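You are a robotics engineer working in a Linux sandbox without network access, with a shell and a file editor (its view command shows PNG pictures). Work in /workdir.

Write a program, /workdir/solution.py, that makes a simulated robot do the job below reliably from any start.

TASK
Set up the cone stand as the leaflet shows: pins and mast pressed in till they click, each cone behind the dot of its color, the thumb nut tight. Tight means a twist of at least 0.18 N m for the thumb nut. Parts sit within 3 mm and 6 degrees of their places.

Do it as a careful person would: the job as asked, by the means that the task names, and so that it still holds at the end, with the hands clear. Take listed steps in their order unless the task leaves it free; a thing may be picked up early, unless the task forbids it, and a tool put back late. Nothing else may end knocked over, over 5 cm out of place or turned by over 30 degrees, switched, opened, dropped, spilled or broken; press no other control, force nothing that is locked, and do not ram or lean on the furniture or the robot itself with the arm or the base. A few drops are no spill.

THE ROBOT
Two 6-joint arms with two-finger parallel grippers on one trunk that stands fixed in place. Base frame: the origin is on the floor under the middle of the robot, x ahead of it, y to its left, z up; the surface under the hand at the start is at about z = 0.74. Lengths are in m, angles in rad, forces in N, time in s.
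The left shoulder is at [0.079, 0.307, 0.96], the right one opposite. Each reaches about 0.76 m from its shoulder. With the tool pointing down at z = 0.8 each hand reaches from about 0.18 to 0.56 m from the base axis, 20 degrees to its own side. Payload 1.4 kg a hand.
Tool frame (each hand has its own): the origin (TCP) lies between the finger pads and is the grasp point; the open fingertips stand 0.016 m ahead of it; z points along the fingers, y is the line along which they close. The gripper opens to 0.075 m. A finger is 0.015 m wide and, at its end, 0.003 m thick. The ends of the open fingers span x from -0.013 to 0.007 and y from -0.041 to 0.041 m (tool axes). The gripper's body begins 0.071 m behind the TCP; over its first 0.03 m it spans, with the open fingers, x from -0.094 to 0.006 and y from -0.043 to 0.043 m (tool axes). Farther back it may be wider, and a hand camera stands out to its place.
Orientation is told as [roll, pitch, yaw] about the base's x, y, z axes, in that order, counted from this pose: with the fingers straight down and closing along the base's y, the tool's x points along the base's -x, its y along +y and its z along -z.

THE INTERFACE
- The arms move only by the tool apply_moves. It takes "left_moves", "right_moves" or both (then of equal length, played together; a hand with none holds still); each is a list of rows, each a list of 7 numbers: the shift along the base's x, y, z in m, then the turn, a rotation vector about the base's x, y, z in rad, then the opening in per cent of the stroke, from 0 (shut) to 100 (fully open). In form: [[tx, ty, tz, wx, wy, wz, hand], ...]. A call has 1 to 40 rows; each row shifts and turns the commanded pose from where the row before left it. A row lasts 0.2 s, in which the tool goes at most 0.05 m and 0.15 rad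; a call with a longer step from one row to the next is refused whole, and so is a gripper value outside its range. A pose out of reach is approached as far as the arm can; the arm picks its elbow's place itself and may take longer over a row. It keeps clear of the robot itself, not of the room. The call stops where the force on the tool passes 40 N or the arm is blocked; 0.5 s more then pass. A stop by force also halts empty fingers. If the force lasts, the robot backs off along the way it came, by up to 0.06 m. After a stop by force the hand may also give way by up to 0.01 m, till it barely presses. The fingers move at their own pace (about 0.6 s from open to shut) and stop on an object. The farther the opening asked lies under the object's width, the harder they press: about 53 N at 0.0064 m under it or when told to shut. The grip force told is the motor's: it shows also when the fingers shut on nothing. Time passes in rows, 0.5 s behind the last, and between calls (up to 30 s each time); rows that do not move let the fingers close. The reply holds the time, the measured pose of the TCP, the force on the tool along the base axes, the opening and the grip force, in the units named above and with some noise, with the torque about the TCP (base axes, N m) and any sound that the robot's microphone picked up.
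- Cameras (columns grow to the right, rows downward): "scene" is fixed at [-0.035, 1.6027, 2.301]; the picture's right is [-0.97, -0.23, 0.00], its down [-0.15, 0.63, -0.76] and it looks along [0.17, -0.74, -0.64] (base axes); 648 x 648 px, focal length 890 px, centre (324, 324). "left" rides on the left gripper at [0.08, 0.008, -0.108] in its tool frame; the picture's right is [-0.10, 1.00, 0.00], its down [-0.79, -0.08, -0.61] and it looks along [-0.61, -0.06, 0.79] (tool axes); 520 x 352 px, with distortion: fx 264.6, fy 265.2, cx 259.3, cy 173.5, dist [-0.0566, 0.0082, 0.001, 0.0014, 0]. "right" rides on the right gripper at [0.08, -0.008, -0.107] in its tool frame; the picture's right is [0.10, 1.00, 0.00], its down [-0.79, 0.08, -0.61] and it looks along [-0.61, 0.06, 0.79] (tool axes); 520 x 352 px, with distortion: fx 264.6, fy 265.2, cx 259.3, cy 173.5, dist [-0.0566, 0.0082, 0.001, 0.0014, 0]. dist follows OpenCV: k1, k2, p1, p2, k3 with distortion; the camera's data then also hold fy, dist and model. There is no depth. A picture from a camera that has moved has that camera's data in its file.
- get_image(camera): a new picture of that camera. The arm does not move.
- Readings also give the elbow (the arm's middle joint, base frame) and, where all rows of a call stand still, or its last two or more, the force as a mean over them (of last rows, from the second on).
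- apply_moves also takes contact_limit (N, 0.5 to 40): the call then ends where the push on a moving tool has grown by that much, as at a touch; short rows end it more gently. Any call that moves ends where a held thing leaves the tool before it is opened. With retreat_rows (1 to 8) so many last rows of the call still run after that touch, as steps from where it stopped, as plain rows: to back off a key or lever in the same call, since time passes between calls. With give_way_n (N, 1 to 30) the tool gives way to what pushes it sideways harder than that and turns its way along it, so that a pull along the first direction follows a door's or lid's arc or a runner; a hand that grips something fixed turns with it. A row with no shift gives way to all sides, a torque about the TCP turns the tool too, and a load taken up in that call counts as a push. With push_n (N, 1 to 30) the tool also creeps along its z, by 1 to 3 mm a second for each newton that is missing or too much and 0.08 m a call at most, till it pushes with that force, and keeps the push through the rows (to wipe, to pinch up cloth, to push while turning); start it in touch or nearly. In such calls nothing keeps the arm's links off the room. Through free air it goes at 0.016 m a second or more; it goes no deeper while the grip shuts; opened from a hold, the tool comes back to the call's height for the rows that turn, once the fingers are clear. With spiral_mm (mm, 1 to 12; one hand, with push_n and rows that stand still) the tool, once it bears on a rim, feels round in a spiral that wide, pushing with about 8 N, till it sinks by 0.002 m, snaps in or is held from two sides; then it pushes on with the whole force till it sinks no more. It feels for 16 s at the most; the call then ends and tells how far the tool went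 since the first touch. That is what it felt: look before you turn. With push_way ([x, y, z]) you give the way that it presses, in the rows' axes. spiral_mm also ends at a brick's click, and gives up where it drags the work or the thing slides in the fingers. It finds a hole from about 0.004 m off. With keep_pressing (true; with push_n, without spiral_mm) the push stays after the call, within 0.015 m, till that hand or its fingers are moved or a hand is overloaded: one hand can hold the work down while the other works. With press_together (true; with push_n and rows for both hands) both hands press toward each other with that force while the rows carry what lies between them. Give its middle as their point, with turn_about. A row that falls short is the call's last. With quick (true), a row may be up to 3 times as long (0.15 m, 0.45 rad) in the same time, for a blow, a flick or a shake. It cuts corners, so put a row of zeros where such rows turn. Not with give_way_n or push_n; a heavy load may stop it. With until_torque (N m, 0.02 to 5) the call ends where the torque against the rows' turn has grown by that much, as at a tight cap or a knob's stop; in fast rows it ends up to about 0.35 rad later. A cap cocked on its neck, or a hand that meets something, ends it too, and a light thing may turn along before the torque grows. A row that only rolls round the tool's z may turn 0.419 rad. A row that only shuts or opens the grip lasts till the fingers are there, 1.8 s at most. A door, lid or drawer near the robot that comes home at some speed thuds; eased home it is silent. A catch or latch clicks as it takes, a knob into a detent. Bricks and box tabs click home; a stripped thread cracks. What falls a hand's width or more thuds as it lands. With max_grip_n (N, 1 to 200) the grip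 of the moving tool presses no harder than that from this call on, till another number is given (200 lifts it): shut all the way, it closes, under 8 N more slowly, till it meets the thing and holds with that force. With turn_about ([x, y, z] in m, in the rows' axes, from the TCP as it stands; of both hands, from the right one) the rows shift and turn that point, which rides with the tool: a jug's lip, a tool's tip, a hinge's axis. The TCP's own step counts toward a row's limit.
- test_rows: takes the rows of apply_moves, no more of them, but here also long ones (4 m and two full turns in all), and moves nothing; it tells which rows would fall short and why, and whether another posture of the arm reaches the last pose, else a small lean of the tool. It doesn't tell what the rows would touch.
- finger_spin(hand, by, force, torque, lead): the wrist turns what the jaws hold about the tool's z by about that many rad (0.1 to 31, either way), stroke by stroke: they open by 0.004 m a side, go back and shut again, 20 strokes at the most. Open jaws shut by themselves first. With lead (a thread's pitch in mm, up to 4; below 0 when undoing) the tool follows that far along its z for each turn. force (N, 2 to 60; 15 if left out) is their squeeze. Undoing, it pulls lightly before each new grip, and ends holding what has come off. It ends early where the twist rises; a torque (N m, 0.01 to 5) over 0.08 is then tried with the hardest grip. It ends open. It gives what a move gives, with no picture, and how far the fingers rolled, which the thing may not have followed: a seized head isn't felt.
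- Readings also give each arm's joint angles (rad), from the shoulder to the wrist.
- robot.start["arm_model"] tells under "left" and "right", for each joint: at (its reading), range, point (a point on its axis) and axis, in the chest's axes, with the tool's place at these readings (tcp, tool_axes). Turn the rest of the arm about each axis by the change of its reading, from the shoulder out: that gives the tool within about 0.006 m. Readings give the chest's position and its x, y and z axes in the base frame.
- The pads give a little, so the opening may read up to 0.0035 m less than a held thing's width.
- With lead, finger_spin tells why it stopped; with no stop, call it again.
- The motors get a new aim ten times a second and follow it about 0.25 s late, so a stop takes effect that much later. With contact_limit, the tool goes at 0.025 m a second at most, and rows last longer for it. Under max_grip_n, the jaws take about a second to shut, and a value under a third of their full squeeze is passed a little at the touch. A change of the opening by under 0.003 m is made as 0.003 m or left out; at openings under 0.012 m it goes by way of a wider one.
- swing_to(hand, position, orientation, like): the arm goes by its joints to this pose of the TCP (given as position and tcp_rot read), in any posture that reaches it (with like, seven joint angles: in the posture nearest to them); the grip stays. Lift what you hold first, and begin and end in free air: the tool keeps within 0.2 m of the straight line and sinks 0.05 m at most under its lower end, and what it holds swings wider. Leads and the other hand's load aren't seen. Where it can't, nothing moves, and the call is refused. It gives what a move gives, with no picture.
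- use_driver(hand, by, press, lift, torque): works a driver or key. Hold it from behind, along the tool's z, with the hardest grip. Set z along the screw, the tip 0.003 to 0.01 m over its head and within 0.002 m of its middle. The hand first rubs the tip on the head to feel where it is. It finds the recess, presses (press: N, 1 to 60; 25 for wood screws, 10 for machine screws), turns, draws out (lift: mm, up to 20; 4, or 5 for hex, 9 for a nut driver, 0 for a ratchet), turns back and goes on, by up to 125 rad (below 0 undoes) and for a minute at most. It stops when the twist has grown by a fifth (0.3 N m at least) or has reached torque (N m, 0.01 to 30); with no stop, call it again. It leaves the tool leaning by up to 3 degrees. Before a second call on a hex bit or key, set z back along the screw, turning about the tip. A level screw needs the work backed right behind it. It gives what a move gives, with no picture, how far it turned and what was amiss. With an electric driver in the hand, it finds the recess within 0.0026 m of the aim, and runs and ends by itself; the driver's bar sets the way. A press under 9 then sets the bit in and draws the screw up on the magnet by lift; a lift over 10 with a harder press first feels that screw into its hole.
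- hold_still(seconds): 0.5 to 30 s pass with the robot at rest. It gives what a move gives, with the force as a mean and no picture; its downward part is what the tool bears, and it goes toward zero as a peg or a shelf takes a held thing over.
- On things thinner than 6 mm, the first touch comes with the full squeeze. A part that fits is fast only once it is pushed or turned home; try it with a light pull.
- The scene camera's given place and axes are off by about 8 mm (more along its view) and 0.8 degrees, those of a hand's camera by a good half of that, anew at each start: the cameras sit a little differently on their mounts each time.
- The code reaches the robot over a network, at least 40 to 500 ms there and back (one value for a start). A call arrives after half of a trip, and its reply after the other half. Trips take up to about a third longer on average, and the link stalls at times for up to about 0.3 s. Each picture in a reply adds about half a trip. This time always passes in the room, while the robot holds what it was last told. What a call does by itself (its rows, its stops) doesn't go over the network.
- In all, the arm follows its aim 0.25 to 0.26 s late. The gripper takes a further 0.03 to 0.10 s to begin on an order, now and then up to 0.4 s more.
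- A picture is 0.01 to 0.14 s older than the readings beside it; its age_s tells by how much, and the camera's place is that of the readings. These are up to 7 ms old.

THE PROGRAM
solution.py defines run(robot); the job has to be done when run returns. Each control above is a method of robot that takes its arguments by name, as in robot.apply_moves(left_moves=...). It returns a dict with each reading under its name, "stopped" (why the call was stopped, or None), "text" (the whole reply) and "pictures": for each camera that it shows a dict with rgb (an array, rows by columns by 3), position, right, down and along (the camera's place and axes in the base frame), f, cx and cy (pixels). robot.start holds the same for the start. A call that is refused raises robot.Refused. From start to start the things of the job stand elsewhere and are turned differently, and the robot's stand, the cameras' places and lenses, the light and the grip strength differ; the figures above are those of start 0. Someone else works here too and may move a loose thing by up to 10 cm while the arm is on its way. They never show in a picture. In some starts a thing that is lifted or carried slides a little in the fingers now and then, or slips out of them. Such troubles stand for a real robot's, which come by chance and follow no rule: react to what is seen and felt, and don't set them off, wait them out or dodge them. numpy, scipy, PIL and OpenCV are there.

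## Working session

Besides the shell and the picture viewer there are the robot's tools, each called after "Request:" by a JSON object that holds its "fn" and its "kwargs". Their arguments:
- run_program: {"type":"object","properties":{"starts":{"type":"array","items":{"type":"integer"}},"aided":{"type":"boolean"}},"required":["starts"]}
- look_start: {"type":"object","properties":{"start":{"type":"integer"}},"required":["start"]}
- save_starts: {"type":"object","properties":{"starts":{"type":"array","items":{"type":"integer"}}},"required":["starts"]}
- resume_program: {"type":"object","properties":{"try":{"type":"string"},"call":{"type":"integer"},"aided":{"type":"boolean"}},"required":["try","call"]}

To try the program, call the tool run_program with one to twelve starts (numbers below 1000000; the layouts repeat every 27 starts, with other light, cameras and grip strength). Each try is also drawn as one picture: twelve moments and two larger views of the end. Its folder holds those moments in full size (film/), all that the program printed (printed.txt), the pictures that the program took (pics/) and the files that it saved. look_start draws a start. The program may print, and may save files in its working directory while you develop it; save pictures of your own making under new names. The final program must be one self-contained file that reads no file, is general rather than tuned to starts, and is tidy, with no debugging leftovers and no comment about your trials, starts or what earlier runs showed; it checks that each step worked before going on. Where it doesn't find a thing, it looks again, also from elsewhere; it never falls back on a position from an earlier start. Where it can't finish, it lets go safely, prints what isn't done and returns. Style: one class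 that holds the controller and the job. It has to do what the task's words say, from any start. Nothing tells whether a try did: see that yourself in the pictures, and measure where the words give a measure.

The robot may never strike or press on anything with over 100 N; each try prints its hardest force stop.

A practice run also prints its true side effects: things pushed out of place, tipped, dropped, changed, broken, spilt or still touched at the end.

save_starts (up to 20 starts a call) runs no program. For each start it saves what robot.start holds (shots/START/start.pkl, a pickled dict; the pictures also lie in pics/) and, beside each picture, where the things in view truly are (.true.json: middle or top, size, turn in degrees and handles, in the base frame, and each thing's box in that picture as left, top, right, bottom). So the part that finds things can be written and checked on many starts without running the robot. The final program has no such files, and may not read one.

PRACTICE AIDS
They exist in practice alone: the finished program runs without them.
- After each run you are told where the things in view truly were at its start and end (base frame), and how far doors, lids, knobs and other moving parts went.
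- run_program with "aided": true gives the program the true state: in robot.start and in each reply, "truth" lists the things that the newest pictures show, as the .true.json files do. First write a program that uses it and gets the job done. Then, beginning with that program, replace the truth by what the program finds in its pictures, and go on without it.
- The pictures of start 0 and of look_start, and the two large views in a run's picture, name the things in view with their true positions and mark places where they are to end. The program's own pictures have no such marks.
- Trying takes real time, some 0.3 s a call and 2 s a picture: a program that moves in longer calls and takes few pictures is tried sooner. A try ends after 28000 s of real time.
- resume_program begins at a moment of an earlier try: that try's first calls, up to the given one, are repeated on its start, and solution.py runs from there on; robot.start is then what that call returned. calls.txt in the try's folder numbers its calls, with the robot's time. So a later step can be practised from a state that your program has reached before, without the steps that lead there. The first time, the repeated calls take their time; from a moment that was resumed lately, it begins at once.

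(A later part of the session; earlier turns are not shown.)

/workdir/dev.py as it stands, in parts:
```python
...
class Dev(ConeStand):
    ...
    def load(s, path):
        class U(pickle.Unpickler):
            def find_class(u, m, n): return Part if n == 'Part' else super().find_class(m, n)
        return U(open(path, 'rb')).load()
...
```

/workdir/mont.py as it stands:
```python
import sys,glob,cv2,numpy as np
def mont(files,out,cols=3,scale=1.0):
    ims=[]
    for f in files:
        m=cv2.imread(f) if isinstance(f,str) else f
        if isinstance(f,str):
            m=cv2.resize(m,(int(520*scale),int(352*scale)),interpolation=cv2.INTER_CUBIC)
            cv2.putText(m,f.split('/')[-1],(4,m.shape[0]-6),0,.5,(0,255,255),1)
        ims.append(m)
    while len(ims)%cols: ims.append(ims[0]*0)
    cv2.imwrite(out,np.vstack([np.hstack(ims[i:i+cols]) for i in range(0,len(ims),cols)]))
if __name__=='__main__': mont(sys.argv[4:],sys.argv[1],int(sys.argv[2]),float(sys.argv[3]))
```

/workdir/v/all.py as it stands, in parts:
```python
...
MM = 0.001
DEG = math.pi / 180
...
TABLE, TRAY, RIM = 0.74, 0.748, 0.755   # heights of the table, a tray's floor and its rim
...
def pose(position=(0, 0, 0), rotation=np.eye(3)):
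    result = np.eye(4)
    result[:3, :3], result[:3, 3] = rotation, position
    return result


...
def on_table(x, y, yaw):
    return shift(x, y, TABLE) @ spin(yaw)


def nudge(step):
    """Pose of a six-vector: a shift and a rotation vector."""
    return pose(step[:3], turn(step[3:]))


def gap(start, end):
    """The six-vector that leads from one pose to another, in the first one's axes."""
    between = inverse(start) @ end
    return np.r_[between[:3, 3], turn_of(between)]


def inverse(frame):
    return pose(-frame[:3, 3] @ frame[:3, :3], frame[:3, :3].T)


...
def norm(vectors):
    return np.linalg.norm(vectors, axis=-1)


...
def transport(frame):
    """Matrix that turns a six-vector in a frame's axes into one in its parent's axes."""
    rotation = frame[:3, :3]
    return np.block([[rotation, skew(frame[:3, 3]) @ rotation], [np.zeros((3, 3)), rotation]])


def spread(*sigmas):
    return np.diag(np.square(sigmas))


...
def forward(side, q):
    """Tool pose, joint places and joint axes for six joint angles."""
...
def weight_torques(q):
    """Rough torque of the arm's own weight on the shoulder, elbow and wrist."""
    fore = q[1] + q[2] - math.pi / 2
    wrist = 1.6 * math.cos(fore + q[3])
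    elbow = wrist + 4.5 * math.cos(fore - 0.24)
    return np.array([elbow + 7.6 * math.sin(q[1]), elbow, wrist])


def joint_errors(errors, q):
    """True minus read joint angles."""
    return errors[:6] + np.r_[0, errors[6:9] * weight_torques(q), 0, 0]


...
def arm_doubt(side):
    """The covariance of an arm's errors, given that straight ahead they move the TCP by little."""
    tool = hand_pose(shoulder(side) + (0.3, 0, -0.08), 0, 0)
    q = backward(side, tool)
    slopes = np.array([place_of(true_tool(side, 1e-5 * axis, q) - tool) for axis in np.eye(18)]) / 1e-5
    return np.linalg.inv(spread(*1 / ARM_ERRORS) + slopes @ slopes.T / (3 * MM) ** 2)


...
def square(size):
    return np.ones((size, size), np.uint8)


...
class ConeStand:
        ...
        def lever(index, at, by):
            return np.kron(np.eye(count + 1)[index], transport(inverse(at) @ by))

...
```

```bash
cd /workdir; cat > t77.py <<'EOF'
from off import *
from scipy.optimize import least_squares
np.set_printoptions(precision=1,linewidth=220)
RUNS=[pickle.load(open(f,'rb')) for f in sorted(glob.glob('v/seen_*.pkl'))]
def tt(side,e,q,extra,c):
    dq,dt=extra(q,c,side)
    return pose(e[15:])@forward(side,q+joint_errors(e,q)+dq)[0]@nudge(e[9:15]+dt)
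def solve(D,extra,nc,sd,use_holders):
    B=[o for o in D if o['kind']=='base'];H=[o for o in D if o['kind']=='holder'];seg=[];bases=[]
    for o in B:
        b=o['state'][-3:]
        if not bases or norm(b[:2]-bases[-1][:2])>.003 or abs(b[2]-bases[-1][2])>.01: bases.append(b)
        o['seg']=len(bases)-1;lever=transport(inverse(o['mount']@o['seen']))
        o['W']=np.linalg.cholesky(np.linalg.inv(3*o['noise']+lever@spread(*[.7*MM]*3,*[.003]*3)@lever.T)).T
    nb=3*len(bases);x=np.r_[B[-1]['state'][:36],np.zeros(2*nc),np.ravel(bases)];n=len(x)
    P=block_diag(np.linalg.inv(arm_doubt(-1)),np.linalg.inv(arm_doubt(1)),np.diag(np.tile(1/np.square(sd),2)) if nc else np.zeros((0,0)),np.eye(nb)*1e-3)
    def res(o,x):
        k=o['hand']=='right';cam=tt(2*k-1,x[18*k:18*k+18],o['q'],extra,x[36+nc*k:36+nc*k+nc])@o['mount']
        if o['kind']=='holder': return np.array([((cam@o['seen'])[2,3]-TABLE)/.001])
        i=36+2*nc+3*o['seg'];return o['W']@gap(o['seen'],inverse(cam)@on_table(*x[i:i+3]))
    for it in range(2):
        A=P.copy();x0=x.copy();x0[-nb:]=0;g=P@x0;chi=0
        for o in B+H*use_holders:
            k=o['hand']=='right';idx=[*range(18*k,18*k+18),*range(36+nc*k,36+nc*k+nc)]+([36+2*nc+3*o['seg']+j for j in range(3)] if o['kind']=='base' else [])
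            r=res(o,x)
            if it==0:
                J=np.zeros((len(r),n))
                for j in idx: y=x.copy();y[j]+=1e-5;J[:,j]=(res(o,y)-r)/1e-5
                o['J']=J
            J=o['J'];w=1/(1+r@r/20);A+=w*J.T@J;g+=w*J.T@r
        x=x-np.linalg.solve(A,g)
    chi=np.mean([min(20,(lambda r:r@r)(res(o,x))) for o in B])
    far=[res(o,x)[0] for o in H if o['q'][1]>.8 and o['q'][3]<.3]
    return chi,np.mean(far) if far else np.nan,x[36:36+2*nc],x[:36]
Z=np.zeros(6)
def at(j,v): d=np.zeros(6);d[j]=v;return d
M={'none':(lambda q,c,s:(Z,Z),0,[]),
 'hinge':(lambda q,c,s:(at(1,c[0]*max(0,weight_torques(q)[0]-9.2)),Z),1,[.005]),
 'scale':(lambda q,c,s:(c*(q-(0,.4,1.6,.8,1.57,0)),Z),6,[.02]*6),
 'quad':(lambda q,c,s:(np.r_[0,c[:3]*(q[1:4]-(.4,1.6,.8))+c[3:]*(q[1:4]-(.4,1.6,.8))**2,0,0],Z),6,[.02]*6),
 'wstep':(lambda q,c,s:(at(3,c[0]*math.tanh((weight_torques(q)[2]-.0)/.15)+c[1]*math.tanh((weight_torques(q)[2]-.35)/.15)),Z),2,[.02]*2),
}
if __name__=='__main__':
  for name in sys.argv[2:]:
    R=[solve(D,*M[name],int(sys.argv[1])) for D in RUNS[::2]]
    print(name,'chi',np.round([r[0] for r in R],2).tolist(),'far',np.array([r[1] for r in R]))
    if M[name][1]:
        C=np.array([r[2] for r in R]).reshape(len(R),2,-1)*1000;print('   L',C[:,0].mean(0),'+-',C[:,0].std(0),' R',C[:,1].mean(0),'+-',C[:,1].std(0),flush=True)
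EOF
export OMP_NUM_THREADS=1 OPENBLAS_NUM_THREADS=1; time (python3 t77.py 0 none hinge scale > v/o1 & python3 t77.py 0 quad wstep > v/o2; wait); cat v/o1 v/o2
```

```text
none chi [4.63, 5.52, 5.0, 4.05, 3.99, 4.47] far [-5.4 -2.8 -4.2 -5.2  nan -5.5]
hinge chi [4.63, 5.34, 5.03, 4.04, 3.92, 4.44] far [-5.5 -0.7 -4.4 -5.3  nan -5.2]
   L [-0.3] +- [1.]  R [-0.5] +- [0.5]
scale chi [4.41, 5.33, 4.76, 3.97, 3.65, 4.31] far [-5.4 -2.2 -4.2 -5.3  nan -5.1]
   L [-0.9 -3.4 -1.2 -1.1 -1.9 -0.4] +- [2.7 3.9 1.5 2.6 7.6 1.2]  R [-0.4 -3.2 -3.4 -4.9 -1.8 -0.9] +- [1.1 3.7 0.9 2.4 1.1 0.9]
quad chi [4.49, 5.2, 4.85, 3.96, 3.74, 4.35] far [-6.8 -2.  -4.2 -5.6  nan -4.9]
   L [-6.1 -2.2 -2.3 -0.6  1.   3.8] +- [5.5 1.6 3.5 4.8 1.4 3.2]  R [-4.3 -3.6 -4.   0.4  0.2  1.9] +- [4.7 1.6 1.9 2.7 1.7 2.9]
wstep chi [4.56, 5.48, 4.94, 3.92, 3.81, 4.31] far [-5.1 -2.8 -4.3 -5.1  nan -5.3]
   L [ 3.2 -0.3] +- [1.9 0.9]  R [ 5.6 -2.1] +- [3.9 0.9]
real	0m20.077s
user	0m33.727s
sys	0m0.186s
```

```bash
cd /workdir; export OMP_NUM_THREADS=1 OPENBLAS_NUM_THREADS=1; (python3 t77.py 1 none hinge scale > v/o1 & python3 t77.py 1 quad wstep > v/o2; wait); cat v/o1 v/o2; grep -h -A12 'GRASP holder.*lean 5' runs/04[12]_start{283,289,285,262}/log.txt | grep -e GRASP -e shut -e 'measure h' | cut -c1-150; cat > t78.py <<'EOF'
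from t77 import *
for D in RUNS[:12:3]:
    Q=np.array([[*o['q'][1:4],weight_torques(o['q'])[0],(o['q'][1]+o['q'][2]+o['q'][3]-math.pi)/-DEG] for o in D if o['kind']=='base' and o['hand']=='left'])
    print(np.percentile(Q,[0,10,50,90,100],axis=0).round(2).T.tolist())
EOF
python3 t78.py
```

```text
none chi [4.82, 5.53, 5.01, 4.2, 4.0, 5.17] far [-3.6 -1.6 -4.  -3.6  nan -1.4]
hinge chi [4.83, 5.33, 5.04, 4.22, 3.93, 4.99] far [-3.1 -0.2 -4.1 -3.4  nan -1. ]
   L [-1.3] +- [1.4]  R [-0.5] +- [0.4]
scale chi [4.6, 5.34, 4.78, 4.14, 3.66, 4.85] far [-2.7 -1.1 -3.8 -3.1  nan -1. ]
   L [ -2.  -10.   -1.7   1.1  -0.6  -0.8] +- [3.6 8.8 1.4 4.1 8.2 1.4]  R [-0.3 -3.  -3.2 -4.8 -1.8 -0.9] +- [0.9 3.5 1.  2.5 1.2 0.8]
quad chi [4.71, 5.21, 4.91, 4.09, 3.74, 4.48] far [-1.  -0.8 -3.4 -0.7  nan -0.2]
   L [-7.5 -0.3  1.4 -6.   5.4 -5.3] +- [5.  3.7 4.8 7.6 3.7 6.8]  R [-3.9 -3.5 -4.   0.3  0.1  1.9] +- [4.6 1.4 1.9 2.6 1.7 2.9]
wstep chi [4.72, 5.49, 4.96, 4.07, 3.82, 4.72] far [-3.  -1.6 -4.  -3.1  nan -1. ]
   L [3.9 1.1] +- [1.9 1.8]  R [ 5.5 -2. ] +- [4.  0.9]
[379 t675] GRASP holder  left az 135 lean 54 follow 1 roll 0 past 0 ease 0.10 [665.6 276.6 742.4] yaw -89.9 tilt 9.1
[398 t720] GRASP holder  left az 90 lean 50 follow 1 roll 9 past 0 ease 0.15 [737.4 252.9 741.3] yaw -90.4 tilt 1.9
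[406 t742]   shut 37.6
[408 t743] measure holder [0.94] marks 0/0 grip [ 2.1  0.1 -0.9  0.8 -6.4  0.3]
[410 t747] measure holder [0.78] marks 113/171 grip [-1.3  0.5 -0.3 -0.2  0.   0.1]
[471 t895] GRASP holder  left az 75 lean 50 follow 1 roll 0 past 0 ease 0.36 [694.7  40.8 742.2] yaw -90.1 tilt 0.7
[482 t923]   shut 38.2
[484 t924] measure holder [0.92] marks 0/0 grip [ 0.9  3.7  4.6  0.5  0.4 -0.6]
[486 t930] measure holder [0.83] marks 48/113 grip [-0.5 -1.9 -1.5 -0.7  0.4  0.1]
[489 t935] GRASP holder  left az 105 lean 50 follow 1 roll -9 past 0 ease 0.17 [727.5 255.  736.2] yaw -90.0 tilt 1.7
[501 t965] GRASP holder  left az 60 lean 50 follow 1 roll 24 past 0 ease 0.05 [741.2 250.2 735.1] yaw -89.8 tilt 1.5
[511 t985]   shut 35.6
[513 t987] measure holder [0.95] marks 0/0 grip [ 1.2 -4.1 -2.6 -8.2 -4.3 -0. ]
[515 t992] measure holder [0.8] marks 35/39 grip [ 1.   0.6 -0.6 -0.2 -0.3 -0.3]
[483 t846] GRASP holder  left az 75 lean 50 follow 1 roll 0 past -9 ease 0.34 [695.9  40.7 741.9] yaw -90.1 tilt 0.7
[505 t892] GRASP holder  left az 90 lean 46 follow 1 roll -17 past 0 ease 0.14 [700.5  41.  732.5] yaw -91.0 tilt 0.3
[516 t917] GRASP holder  left az 75 lean 50 follow 0 roll 0 past -9 ease 0.06 [709.7  39.5 733.9] yaw -91.4 tilt 17.4
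[541 t974] GRASP holder  left az 105 lean 50 follow 1 roll -24 past -9 ease 0.04 [727.9  36.4 739.3] yaw -89.9 tilt 1.3
[552 t1000]   shut 35.2
[554 t1001] measure holder [0.4] marks 0/0 grip [ -8.   -4.  -10.7  -2.5  20.8   1.6]
[566 t1037] measure holder [0.63, 0.4] marks 318/382 grip [-8.  -1.4 -8.  -7.  19.   1.3]
[[-0.47, 0.05, 0.66, 0.94, 1.1], [0.6, 0.92, 1.4, 1.79, 2.45], [0.4, 0.45, 0.81, 1.39, 1.45], [2.03, 4.78, 9.31, 11.04, 11.83], [-3.23, 5.98, 21.86, 26.65, 40.71]]
[[-0.65, -0.21, 0.49, 0.86, 1.01], [0.78, 1.11, 1.65, 2.39, 2.57], [0.17, 0.36, 0.53, 1.24, 1.4], [1.05, 3.75, 8.14, 10.81, 11.28], [0.72, 3.01, 25.01, 39.22, 46.84]]
[[-0.48, -0.11, 0.67, 0.93, 1.18], [0.57, 0.82, 1.5, 1.96, 2.46], [0.41, 0.45, 0.7, 1.4, 1.47], [1.94, 3.9, 9.29, 11.03, 12.26], [-3.23, 7.32, 21.98, 31.66, 40.48]]
[[-0.52, -0.22, 0.44, 0.78, 1.02], [0.73, 1.18, 1.63, 2.27, 2.44], [0.03, 0.24, 0.52, 1.2, 1.44], [1.78, 3.73, 7.88, 10.37, 11.69], [2.9, 15.62, 27.59, 41.28, 48.79]]
```

```bash
cd /workdir && ls && wc -l src/*.py
```

```text
__pycache__
a2.py
a3.py
a4.py
a5.py
a6.py
cal.pkl
cam.py
dev.py
dump.py
dump.txt
dump2.py
e1.py
e10.py
e11.py
e12.py
e13.py
e14.py
e15.py
e16.py
e17.py
e18.py
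e19.py
e2.py
e20.py
e21.py
e22.py
e23.py
e24.py
e25.py
e26.py
e27.py
e28.py
e29.py
e3.py
e30.py
e31.py
e32.py
e33.py
e34.py
e35.py
e4.py
e5.py
e6.py
e7.py
e8.py
e9.py
ed.py
fin.py
kin.py
lg.sh
lib.py
mk.sh
mont.py
off.py
old
pics
pm.py
runs
shots
shots.py
sm.py
solution.py
src
start0
t1.py
t10.py
t11.py
t12.py
t13.py
t14.py
t15.py
t16.py
t17.py
t18.py
t19.py
t2.py
t20.py
t21.py
t22.py
t23.py
t24.py
t25.py
t26.py
t27.py
t28.py
t29.py
t3.py
t30.py
t31.py
t32.py
t33.py
t34.py
t35.py
t36.py
t37.py
t38.py
t39.py
t4.py
t40.py
t41.py
t42.py
t43.py
t44.py
t45.py
t46.py
t47.py
t48.py
t49.py
t5.py
t50.py
t51.py
t52.py
t53.py
t54.py
t55.py
t56.py
t57.py
t58.py
t59.py
t6.py
t60.py
t61.py
t62.py
t63.py
t64.py
t65.py
t66.py
t67.py
t68.py
t69.py
t7.py
t70.py
t71.py
t72.py
t73.py
t74.py
t75.py
t76.py
t77.py
t78.py
t8.py
t9.py
v
vw.py
x1.py
x10.py
x11.py
x2.py
x3.py
x4.py
x5.py
x6.py
x7.py
x8.py
xl.py
   284 src/a_geo.py
   315 src/b_vis.py
   395 src/c_parts.py
   507 src/d_ctl.py
   337 src/e_see.py
   238 src/f_plan.py
   520 src/g_job.py
  2596 total
```

```bash
cd /workdir && cat src/d_ctl.py
```

```text
# ------------------------------------------------------------------------------- controller

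TRUNK = [block(shift(0.08), 0.083, 0.46, 0.0, 0.78, 0.856), block(shift(-0.04), 0, 0, 0.07, 0.85, 1.6),
         *[block(shift(0.06, y), 0, 0, 0.06, 0.85, 1.0) for y in (-0.3, 0.3)]]
CHEST = np.array(list(itertools.product(np.linspace(0, 0.165, 12), np.linspace(-0.46, 0.46, 47), (0.78, 0.858))))
ROW_SHIFT, ROW_TURN = 0.038, 0.115
SIGHT = np.array([-math.sin(19 * DEG), 0, math.cos(19 * DEG)])   # past the fingers, tool axes
# Views from above as the left hand takes them: x, y, yaw and lean (degrees).
BASE_VIEWS = [(0.34, 0.1, -20, 12), (0.37, 0.1, -20, 24), (0.28, 0.1, -20, 2), (0.35, 0.0, -20, 16),
              (0.27, 0.0, -10, 8), (0.3, 0.2, -45, 10), (0.38, 0.02, -15, 32)]
HIGH_VIEWS = [(0.37, 0.12, -15, 20), (0.30, 0.05, -80, 6), (0.30, 0.25, -70, 6), (0.30, 0.44, -65, 6),
              (0.40, 0.30, 0, 24), (0.36, 0.47, 15, 16), (0.30, 0.36, 75, 6), (0.30, 0.17, 60, 6)]
MORE_VIEWS = [(0.28, 0.30, 0, 2), (0.29, 0.10, -30, 3), (0.28, 0.52, 60, 8), (0.42, 0.2, 50, 20),
              (0.42, 0.42, -45, 20), (0.33, 0.0, -10, 14)]
GIVE = 0.35 * MM        # how far the readings sink for each newton that the hand presses with
ORDER = ('pin', 'holder', 'cone', 'mast', 'bar', 'nut')
PITCH, STIFF, TIGHT = 1 * MM, 0.12, 0.26    # of the nut's thread; twists where it bears and where it is tight
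NUT_CLEAR = 3.5 * MM    # the hand follows the nut no farther down than this above its seat
PULSE = np.array([0.35, 0.7, 1, 1, 1, 0.5, 0])       # shares of a push, one a row
ATTEMPTS = 8
OUT_OF_REACH = 'out of reach'
ROOMY, BARELY = 0.15, 0.01    # eases that are asked for as a rule, and as a last resort
TOOL_DOUBT = spread(*[1.2 * MM] * 3, *[0.004] * 3)   # what the calibration leaves open


class ConeStand:
    """Controls both arms and puts the stand together.  A step that fails raises RuntimeError."""

    def __init__(self, robot):
        self.robot = robot
        self.state = np.zeros(39)     # the errors of both arms, then the base's x, y and yaw
        self.doubt = block_diag(arm_doubt(-1), arm_doubt(1), np.eye(3))
        self.hands = [Record(name=name, side=side, span=slice(18 * k, 18 * k + 18), order=100.0,
                             load=None, mount=None, sample=None, cream=None, lag=JOINT_LAG, sag=np.zeros(6), adrift=False)
                      for k, (name, side) in enumerate((('left', -1), ('right', 1)))]
        self.take_readings(robot.start)
        for hand in self.hands:
            hand.aim = hand.read
            hand.mount = inverse(hand.read) @ self.given_camera(robot.start['pictures'][hand.name])
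        self.colours = None           # of the base's dots from left to right, once it is found
        self.base, self.rack = Part('base'), Part('rack')
        self.socket = Part('socket', parent=self.base, seat=pose(SOCKET * (1, 1, 0) + UP * BASE_TOP))
        self.mast = Part('mast', parent=self.rack, seat=RACK_SEATS['mast'][0])
        self.block, self.bar, self.nut = Part('block', parent=self.rack, seat=self.mast.seat), Part('bar'), Part('nut')
        self.parts = [self.base, self.socket, self.rack, self.block,
                      *[Part('pin', parent=self.rack, seat=seat) for seat in RACK_SEATS['pin']],
                      self.mast, *[Part('cone', colour) for colour in COLOURS], self.bar,
                      *[Part('holder') for _ in range(4)], self.nut]
        self.ceiling = TABLE + 0.2    # all that is not yet surveyed is taken to be lower than this
        self.bare = self.tray = self.field = None    # maps of the ground; the field is where a steel rod would stand out
        self.levels = np.full(CELLS.shape[:2], (TABLE + TRAY) / 2)
        self.clutter, self.rims = [], []
        self.places = []
        self.least = ROOMY            # the least ease that a plan has to have
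        self.failures = []            # hands and poses of grasps that have failed
        self.depth = 0.395            # how far ahead the base may stand
        self.clicked, self.stops, self.pulls = False, 0, 0

    def note(self, *words):
        pass

    # ---- readings and commands

    def take_readings(self, reply):
        for hand in self.hands:
            rotation = Rotation.from_euler('xyz', reply[hand.name + '_tcp_rot']).as_matrix()
            hand.read = pose(reply[hand.name + '_position'], rotation @ FINGERS_DOWN)
            hand.q = np.delete(reply[hand.name + '_joint angles'], 2)
            hand.opening = reply[hand.name + '_opening']
            hand.force = np.array(reply[hand.name + '_ft_force'])
            hand.torque = np.array(reply[hand.name + '_ft_torque'])

    @staticmethod
    def given_camera(picture):
        axes = np.c_[picture['right'], picture['down'], picture['along']]
        return pose(picture['position'], Rotation.from_matrix(axes).as_matrix())

    def other(self, hand):
        return self.hands[hand is self.hands[0]]

    def tool(self, hand, q=None):
        """The tool's true pose, now or at given joint readings."""
        return true_tool(hand.side, self.state[hand.span], hand.q if q is None else q)

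    def joints(self, hand, tool):
        return read_joints(hand.side, self.state[hand.span], tool)

    def joints_for(self, hand, tool):
        q = self.joints(hand, tool)
        if joint_room(q) < -0.035:
            raise RuntimeError(f'a pose is out of the {hand.name} arm\'s reach')
        return q

    def send(self, hand, path, quick=False):
        """Commands a row for each set of joint angles, or more where the step would be too long.

        Returns why the arm was stopped, or None.
        """
        aims = [hand.aim]
        for q in path:
            step = gap(aims[-1], forward(hand.side, np.clip(q, JOINT_LOW + 0.003, JOINT_HIGH - 0.003))[0])
            count = int(max(norm(step[:3]) / 0.049, norm(step[3:]) / 0.148) / (3 if quick else 1)) + 1
            aims += [aims[-1] @ nudge(step * (k + 1) / count) for k in range(count)]
        rows = [[*(place_of(b) - place_of(a)).tolist(), *turn_of(b @ inverse(a)).tolist(), float(hand.order)]
                for a, b in zip(aims, aims[1:])]
        for first in range(0, len(rows), 40):
            stop = self.apply(hand, rows[first:first + 40], aims[first:first + 41], quick=quick)
            if stop:
                return stop
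        return None

    def apply(self, hand, rows, aims, **options):
        return self.digest(self.robot.apply_moves(**{hand.name + '_moves': rows}, **options), hand, aims)

    def digest(self, reply, hand, aims):
        """Takes in the reply to a move along some aims, and returns why it was stopped or None.

        A row that falls short leaves the aim part of the way along it.  A stop resets both arms' aims.
        """
        self.take_readings(reply)
        self.listen(reply)
        hand.aim, short = aims[-1], OUT_OF_REACH in reply['text']
        if short:
            told = re.search(r'row (\d+): .*?short by ([\d.]+) m and ([\d.]+) rad', reply['text'])
            hand.aim, hand.adrift = hand.read, True
            if told and int(told[1]) < len(aims):
                start, end = aims[int(told[1]) - 1:int(told[1]) + 1]
                step = gap(start, end)
                missing = (3 * float(told[2]) + float(told[3])) / (3 * norm(step[:3]) + norm(step[3:]) + 1e-6)
                hand.aim = start @ nudge(step * max(0.0, 1 - missing))
        stops = max([self.stops, *map(int, re.findall(r'stops so far: (\d+)', reply['text']))])
        for each in self.hands if reply['stopped'] or stops > self.stops else ():
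            each.aim, each.adrift = each.read, True
        self.stops = stops
        return reply['stopped'] or (OUT_OF_REACH if short else None)

    def listen(self, reply):
        """Keeps track of whether a part has clicked in, and not popped out again."""
        for row in reply['text'].split('\n'):
            for sound in re.findall('snap|click|pop', row) if row.startswith('heard') else ():
                self.clicked = sound != 'pop'

    def stay(self, hand, rows=1, **options):
        self.apply(hand, [[0.0] * 6 + [float(hand.order)]] * rows, [hand.aim], **options)

    def open_to(self, hand, width):
        """Opens the fingers; from a hold, the arm first ceases to strain against it."""
        if hand.order == 0:
            self.send(hand, [hand.q + hand.sag])
        hand.order = 100 * min(1.0, width / STROKE)
        self.stay(hand)

    def shut(self, hand, force):
        hand.order = 0.0
        self.stay(hand, 3, max_grip_n=force)

    def aimed_joints(self, hand):
        q = backward(hand.side, hand.aim)
        return hand.q if q is None else q

    def leg(self, hand, start, end, pace=1.0):
        """Joint angles, one set a row, along a straight line in joint space."""
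        frames = [forward(hand.side, q)[0] for q in np.linspace(start, end, 9)]
        steps = np.array([gap(a, b) for a, b in zip(frames, frames[1:])])
        rows = 8 * max(norm(steps[:, :3]).max() / ROW_SHIFT, norm(steps[:, 3:]).max() / ROW_TURN)
        return list(np.linspace(start, end, int(rows / pace) + 2)[1:])

    def straight(self, hand, start, end, step):
        """Joint angles, one set a row, along a straight line of the tool."""
        move, twist = place_of(end) - place_of(start), turn_of(end @ inverse(start))
        count = int(max(norm(move) / step, norm(twist) / (3 * step))) + 1
        return [self.joints_for(hand, pose(place_of(start) + share * move, turn(share * twist) @ start[:3, :3]))
                for share in np.linspace(0, 1, count + 1)[1:]]

    def droop(self, hand, q):
        """How far the joints hang behind their command, by the arm's own sag and by its load."""
        if hand.load is None:
            return hand.sag
        return hand.sag + lead_for(hand.side, q, place_of(forward(hand.side, q)[0]), UP * GRIPS[hand.load.kind].weight)

    def follow(self, hand, path, pushes=None, quick=False):
        """Takes the joints along a path, with the command ahead of them by their lag and their droop.

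        Both are learnt in free air.  In touch with something, pushes gives each row's further lead,
        and what may have stopped the arm is returned.
        """
        lead, aims = np.clip(self.aimed_joints(hand) - hand.q - self.droop(hand, hand.q), -hand.lag, hand.lag), []
        for before, q in zip([hand.q] + path, path):
            lead = np.clip(lead + 8 * (q - before), -hand.lag, hand.lag)
            aims.append(q + lead + self.droop(hand, q))
        distance = norm(path[-1] - hand.q)
        stop = self.send(hand, aims if pushes is None else np.add(aims, pushes), quick)
        if pushes is not None and stop == OUT_OF_REACH:
            self.send(hand, aims[-1:])
        self.check_hold(hand)
        if pushes is None:
            if stop:
                raise RuntimeError(f'the {hand.name} arm was stopped ({stop})')
            miss = np.clip(path[-1] - hand.q, -0.03, 0.03) * (abs(lead) == hand.lag)
            hand.sag = np.clip(hand.sag + (0.7 if distance > 0.4 else 0.5) * miss, -0.05, 0.05)
            hand.lag = np.clip(hand.lag + 0.1 * miss * np.sign(lead), 0.5 * JOINT_LAG, 1.6 * JOINT_LAG)
        return stop

    def slide(self, hand, goal, step=0.012):
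        """Moves the tool straight to a pose in free air."""
        self.follow(hand, self.straight(hand, self.tool(hand), goal, step))

    def back_off(self, hand, most=0.05):
        """Draws the fingers back along their own line, less far where the joints would not allow it."""
        ways = [self.tool(hand) @ shift(z=-share * most) for share in (1, 0.8, 0.6, 0.4)]
        self.slide(hand, next((way for way in ways if joint_room(self.joints(hand, way)) > -0.02), ways[-1]))

    def stroke(self, hand, goal):
        """Lifts the tool and lowers it to a pose, every joint from the same side each time."""
        q, top = self.joints_for(hand, goal), shift(z=0.007) @ goal
        way = self.joints_for(hand, top) - q
        way = np.where(abs(way) > 0.004, np.sign(way), 1) * np.maximum(abs(way), 0.008)
        rise = shift(z=max(0.0, top[2, 3] - self.tool(hand)[2, 3])) @ self.tool(hand)
        self.follow(hand, self.straight(hand, self.tool(hand), rise, 0.006) + self.straight(hand, rise, top, 0.012)[:-1]
                    + [q + share * way for share in (1, 1, 0.6, 0.25, 0)])

    def bear(self, hand, goal, point, forces, wiggle=0.0, quick=False):
        """Moves toward a pose while a point in the tool's frame pushes with one force a row."""
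        path = self.straight(hand, self.tool(hand), goal, 0.006)
        path += path[-1:] * (len(forces) - len(path))
        forces = [forces[0]] * (len(path) - len(forces)) + list(forces)
        return self.follow(hand, path, [lead_for(hand.side, path[-1], carry(goal, point), force)
                                        + wiggle * hand.lag * (1, 1, -1, 1, 1, 1) * (-1) ** k * (k < len(path) - 1)
                                        for k, force in enumerate(forces)], quick)

    # ---- paths

    def part_blocks(self, without=()):
        """All parts that are known and not held."""
        return [piece for part in self.parts if part.frame is not None and part.hand is None
                and part not in without for piece in blocks_of(part)]

    def blocks(self, without=()):
        return TRUNK + self.clutter + self.part_blocks(without)

    def gauge(self, hand, others=None):
        """A function that tells the room round an arm at given joint angles.

        It counts the table, all known things, and the other arm now or at other joint angles.
        """
        other = self.other(hand)
        others = [other.q] if others is None else others
        blocks = np.array(self.blocks() + [floor(self.ceiling)])
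        body = np.vstack([self.balls(other, q) for q in others])
        limbs = np.vstack([limb_balls(other.side, q) for q in others])

        def room(q):
            balls = self.balls(hand, q)
            return min(clearance(balls, blocks), apart(balls, body), apart(limb_balls(hand.side, q), limbs))

        return room

    def balls(self, hand, q, opening=None, load=True):
        """Balls that fill the hand, its load and the forearm; the fingers come first."""
        errors = self.state[hand.span]
        flange, places, _ = forward(hand.side, q + joint_errors(errors, q))
        own = hand_balls(hand.opening if opening is None else opening)
        if load and hand.load is not None:
            own = np.vstack([own, balls_at(hand.load.grip, BALLS[hand.load.kind])])
        arm = np.c_[np.linspace(places[2], places[3], 5), np.full(5, 0.045)]
        return np.vstack([balls_at(flange @ nudge(errors[9:15]), own), arm]) + (*errors[15:], 0)

    def route(self, hand, start, goal):
        """Joint-space corners of a path that keeps clear of all known things, or None."""
        room_at = self.gauge(hand)
        ends = [(self.balls(hand, q), room_at(q)) for q in (start, goal)]

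        def travelled(a, b):
            return norm(a[:, :3] - b[:, :3]).max()

        def clear(a, b):
            count = int(travelled(self.balls(hand, a), self.balls(hand, b)) / 0.015) + 2
            for share in sorted(np.linspace(0, 1, count), key=lambda s: abs(s - 0.5)):
                balls = self.balls(hand, a + share * (b - a))
                need = min(0.025, *[room - 0.002 + 0.1 * travelled(balls, end) for end, room in ends])
                if room_at(a + share * (b - a)) < need:
                    return False
            return True

        def ways_out(q):
            tool = self.tool(hand, q)
            outward = unit((place_of(tool) - shoulder(hand.side)) * (1, 1, 0))
            corners = [self.joints(hand, pose(place_of(tool) + up * UP - back * outward,
                                              turn(lean * np.cross(outward, UP)) @ tool[:3, :3]))
                       for up in (0.04, 0.09, 0.15, 0.22) for back in (-0.06, 0.0, 0.05, 0.12)
                       for lean in (0.0, 0.4)]
            return [q] + [c for c in corners if joint_room(c) > 0.03 and clear(q, c)]

        if clear(start, goal):
            return [goal]
        pairs = [(a, b) for ups in [ways_out(goal)] for a in ways_out(start) for b in ups]
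        for a, b in sorted(pairs, key=lambda p: norm(p[0] - start) + norm(p[1] - p[0]) + norm(goal - p[1])):
            if clear(a, b):
                return [q for q in (a, b) if q is not start and q is not goal] + [goal]
        return None

    def travel(self, hand, goal):
        """Takes the tool to a pose through free air, by way of its rest if there is no shorter path."""
        end, rest = self.joints_for(hand, goal), self.joints_for(hand, rest_pose(hand.side))
        corners, path = self.route(hand, hand.q, end), []
        if corners is None:
            legs = self.route(hand, hand.q, rest), self.route(hand, rest, end)
            if None in legs:
                raise RuntimeError(f'no clear path for the {hand.name} arm')
            corners = legs[0] + legs[1]
        for a, b in zip([hand.q] + corners, corners):
            path += self.leg(hand, a, b, 0.85 if hand.load else 1.0) + [b]
        self.follow(hand, path)
        if hand.adrift:
            self.anchor(hand, end)

    def anchor(self, hand, q):
        """After a stop the commanded pose is only roughly known.  In free air, this sets it anew."""
        aim = forward(hand.side, q + self.droop(hand, q) - hand.sag)[0]
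        angles = Rotation.from_matrix(aim[:3, :3] @ FINGERS_DOWN).as_euler('xyz')
        try:
            reply = self.robot.swing_to(hand=hand.name, position=place_of(aim).tolist(), orientation=angles.tolist(),
                                        like=np.insert(q, 2, 0).tolist())
        except self.robot.Refused:
            return
        hand.sag, hand.adrift = np.zeros(6), False
        self.digest(reply, hand, [aim])

    def park(self, hand):
        """Takes a hand out of the way, and opens it if it is empty."""
        if norm(place_of(self.tool(hand) - rest_pose(hand.side))) > 0.04:
            self.travel(hand, rest_pose(hand.side))
        if hand.load is None and hand.order < 100:
            self.open_to(hand, STROKE)

    # ---- cameras and calibration

    def look(self, hand):
        """A picture of a hand's camera, with the chest and the grippers marked as hiding what is behind them."""
        reply = self.robot.get_image(camera=hand.name)
        self.listen(reply)
        shot = make_shot(reply['pictures'][hand.name], self.tool(hand) @ hand.mount)
        other = self.other(hand)
        shot.hand, shot.q, shot.opening, shot.other = hand, hand.q, hand.opening, (other, other.q, other.opening)
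        self.mark_gripper(shot)
        return shot

    def mark_gripper(self, shot):
        shot.camera = self.tool(shot.hand, shot.q) @ shot.hand.mount
        shot.hidden[:] = 0
        chest = carry(inverse(shot.camera), CHEST)
        ahead = abs(chest[:, :2]).max(1) < 1.6 * chest[:, 2]
        if ahead.any():
            cover(shot.hidden, shot, CHEST[ahead])
        for hand, q, opening in ((shot.hand, shot.q, shot.opening), shot.other):
            for piece in gripper_pieces(opening):
                corners = carry(self.tool(hand, q), piece)
                if hand is shot.hand or carry(inverse(shot.camera), corners)[:, 2].min() > 0.03:
                    cover(shot.hidden, shot, corners)

    def tie_camera(self, shot):
        """Finds the open fingers in a picture and so the camera's place on the hand."""
        hand, outline = shot.hand, finger_outline(shot.hand.side)
        view = shot, np.zeros_like(shot.hidden)
        start = best_shift([view], [self.tool(hand, shot.q)], outline, grid(MM, 0.015, 0.015, 0.015))
        fit = fit_outline(view, outline, start, spread(*[0.005] * 3, *[0.006] * 3))
        if fit.share > 0.7:
            hand.mount, hand.sample = inverse(fit.frame) @ shot.camera, shot
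            self.mark_gripper(shot)

    def put(self, part, frame):
        """Notes where a part is, and with it all that sits in it."""
        part.frame = frame
        if frame is not None:
            part.last = place_of(frame)
        for child in self.parts:
            if child.parent is part:
                self.put(child, None if frame is None else frame @ child.seat)

    def lodge(self, part, place, height):
        """Notes that a part rests at a place, so far above its seat."""
        part.parent, part.seat = place.parent, place.seat @ shift(z=height)
        self.put(part, place_frame(place) @ shift(z=height))

    def forget(self, part):
        """Notes that a part, or the rack that holds it, is not where it was."""
        if part.parent is self.rack:
            part = self.rack
        self.put(part, part.frame)
        self.put(part, None)
        part.parent = part.place = None
        part.done = False

    def masked(self, shot, subject=None):
        """The shot's mask with the known parts added that may hide the subject (None: any)."""
        hidden, eye = shot.hidden.copy(), place_of(shot.camera)
        loose = subject is not None and not subject.hand and subject.parent in (None, self.rack)
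        for part in self.parts:
            if part.frame is None or part is subject or part in (self.base, self.socket) and not loose:
                continue
            frame = self.tool(part.hand) @ part.grip if part.hand else part.frame
            corners = carry(frame, HULLS[part.kind])
            if subject is not None and not part.hand and part.parent is not subject and (
                    corners[:, 2].max() < subject.frame[2, 3] + 0.008 or part is subject.parent
                    or norm(frame[:2, 3] - eye[:2]) > norm(subject.middle[:2] - eye[:2]) - 0.01):
                continue
            if carry(inverse(shot.camera), corners)[:, 2].min() > 0.01:
                cover(hidden, shot, corners, 3)
        return hidden

    def see_base(self, shot):
        """The base's pose as this picture shows it, or None.  It also improves the calibration."""
        view, fit = (shot, self.masked(shot)), None
        if self.colours:
            start = best_shift([view], [self.base.frame], base_outline, grid(MM, 0.008, 0.008, 0))
            fit = fit_outline(view, base_outline, start, spread(0.004, 0.004, 0.002, 0.006, 0.006, 0.02))
        if fit is None or fit.share < 0.75 or fit.hits < 60:
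            fits = {colours: fit_outline(view, base_outline, start, spread(*[0.008] * 3, *[0.03] * 3))
                    for colours, start in find_base(shot, self.colours).items()}
            colours = max(fits, key=lambda key: fits[key].hits, default=None)
            fit = fits.pop(colours, None)
            if fit is None or fit.share < 0.65 or fit.hits < 60 or any(rival.hits > 0.85 * fit.hits for rival in fits.values()):
                return None
            if self.colours is None:
                self.colours, self.state[-3:] = colours, (*fit.frame[:2, 3], heading(fit.frame))
        seen = inverse(shot.camera) @ fit.frame
        self.learn(shot, seen, fit.doubt)
        self.mark_gripper(shot)
        pixels = project(shot, carry(shot.camera @ seen, PLAIN))
        plain = in_view(shot, pixels, view[1])
        if plain.sum() > 8:
            cream = np.median(sample(shot.smooth, pixels)[plain], 0)
            shot.hand.cream = cream if shot.hand.cream is None else 0.8 * shot.hand.cream + 0.2 * cream
        return shot.camera @ seen

    def learn(self, shot, seen, noise):
        """Kalman update of the arm's errors and the base's place from one sight of the base."""
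        hand = shot.hand

        def miss(state):
            camera = true_tool(hand.side, state[hand.span], shot.q) @ hand.mount
            return gap(seen, inverse(camera) @ on_table(*state[-3:]))

        lever = transport(inverse(hand.mount @ seen))
        noise = 3 * noise + lever @ spread(*[0.7 * MM] * 3, *[0.003] * 3) @ lever.T
        for drift in (0.1 * MM, 0.05):
            doubt = self.doubt + spread(*[0] * 36, drift, drift, 5 * drift)
            state = self.state
            for _ in range(3):
                off = miss(state)
                slopes = np.array([miss(state + 1e-5 * axis) - off for axis in np.eye(39)]).T / 1e-5
                surprise = off + slopes @ (self.state - state)
                weight = np.linalg.inv(slopes @ doubt @ slopes.T + noise)
                gain = doubt @ slopes.T @ weight
                state = self.state - gain @ surprise
            if surprise @ weight @ surprise < 25:
                self.state, self.doubt = state, doubt - gain @ slopes @ doubt
                break
        self.put(self.base, on_table(*self.state[-3:]))

    def view_poses(self, hand, target, distances, leans, turns, others=None):
        """Clear and reachable tool poses whose camera sees the target past the fingers."""
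        room_at, away = self.gauge(hand, others), target - shoulder(hand.side)
        for distance, lean, angle in itertools.product(distances, leans, turns):
            tool = hand_pose(target, math.atan2(away[1], away[0]) + angle * DEG, lean * DEG)
            tool = tool @ pose(-place_of(hand.mount) - distance * SIGHT)
            q = self.joints(hand, tool)
            if joint_room(q) > 0.06 and room_at(q) > 0.025:
                yield tool

    def foresee(self, hand, tool, others):
        """A shot from a pose, only to tell what the fingers and the other hand at given joint angles would hide."""
        shot, other = copy.copy(hand.sample), self.other(hand)
        shot.hand, shot.q, shot.opening, shot.other = hand, self.joints(hand, tool), STROKE, (other, others, other.opening)
        shot.hidden = shot.hidden.copy()
        self.mark_gripper(shot)
        return shot

    def high_view(self, hand, x, y, yaw, lean):
        """A picture from above everything; y and yaw are given as for the left hand."""
        self.travel(hand, hand_pose((x, -hand.side * y, 1.0), -hand.side * yaw * DEG, lean * DEG))
        return self.look(hand)

    def seek_base(self, hand):
        """Looks for the base from above; at first this also ties the camera to the open fingers."""
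        self.park(self.other(hand))
        for view in BASE_VIEWS + HIGH_VIEWS + MORE_VIEWS:
            shot = self.high_view(hand, *view)
            if hand.sample is None:
                self.tie_camera(shot)
            if hand.sample and self.see_base(shot) is not None:
                return
        raise RuntimeError(f'the {hand.name} camera does not find the base')

    def calibrate(self, hand, distances, count):
        """Looks at the base from several sides, and returns the shots."""
        views = [(tool, self.joints(hand, tool)) for tool in self.view_poses(
            hand, carry(self.base.frame, (-0.01, 0, BASE_TOP)), distances, (-5, 8, 20, 32), range(-60, 61, 20))]
        shots, used = [], []
        while views and len(shots) < count and len(used) < 2 * count:
            used.append(hand.q)
            self.travel(hand, max(views, key=lambda view: norm(np.array(used) - view[1]).min())[0])
            shot = self.look(hand)
            if self.see_base(shot) is not None:
                shots.append(shot)
        return shots
```

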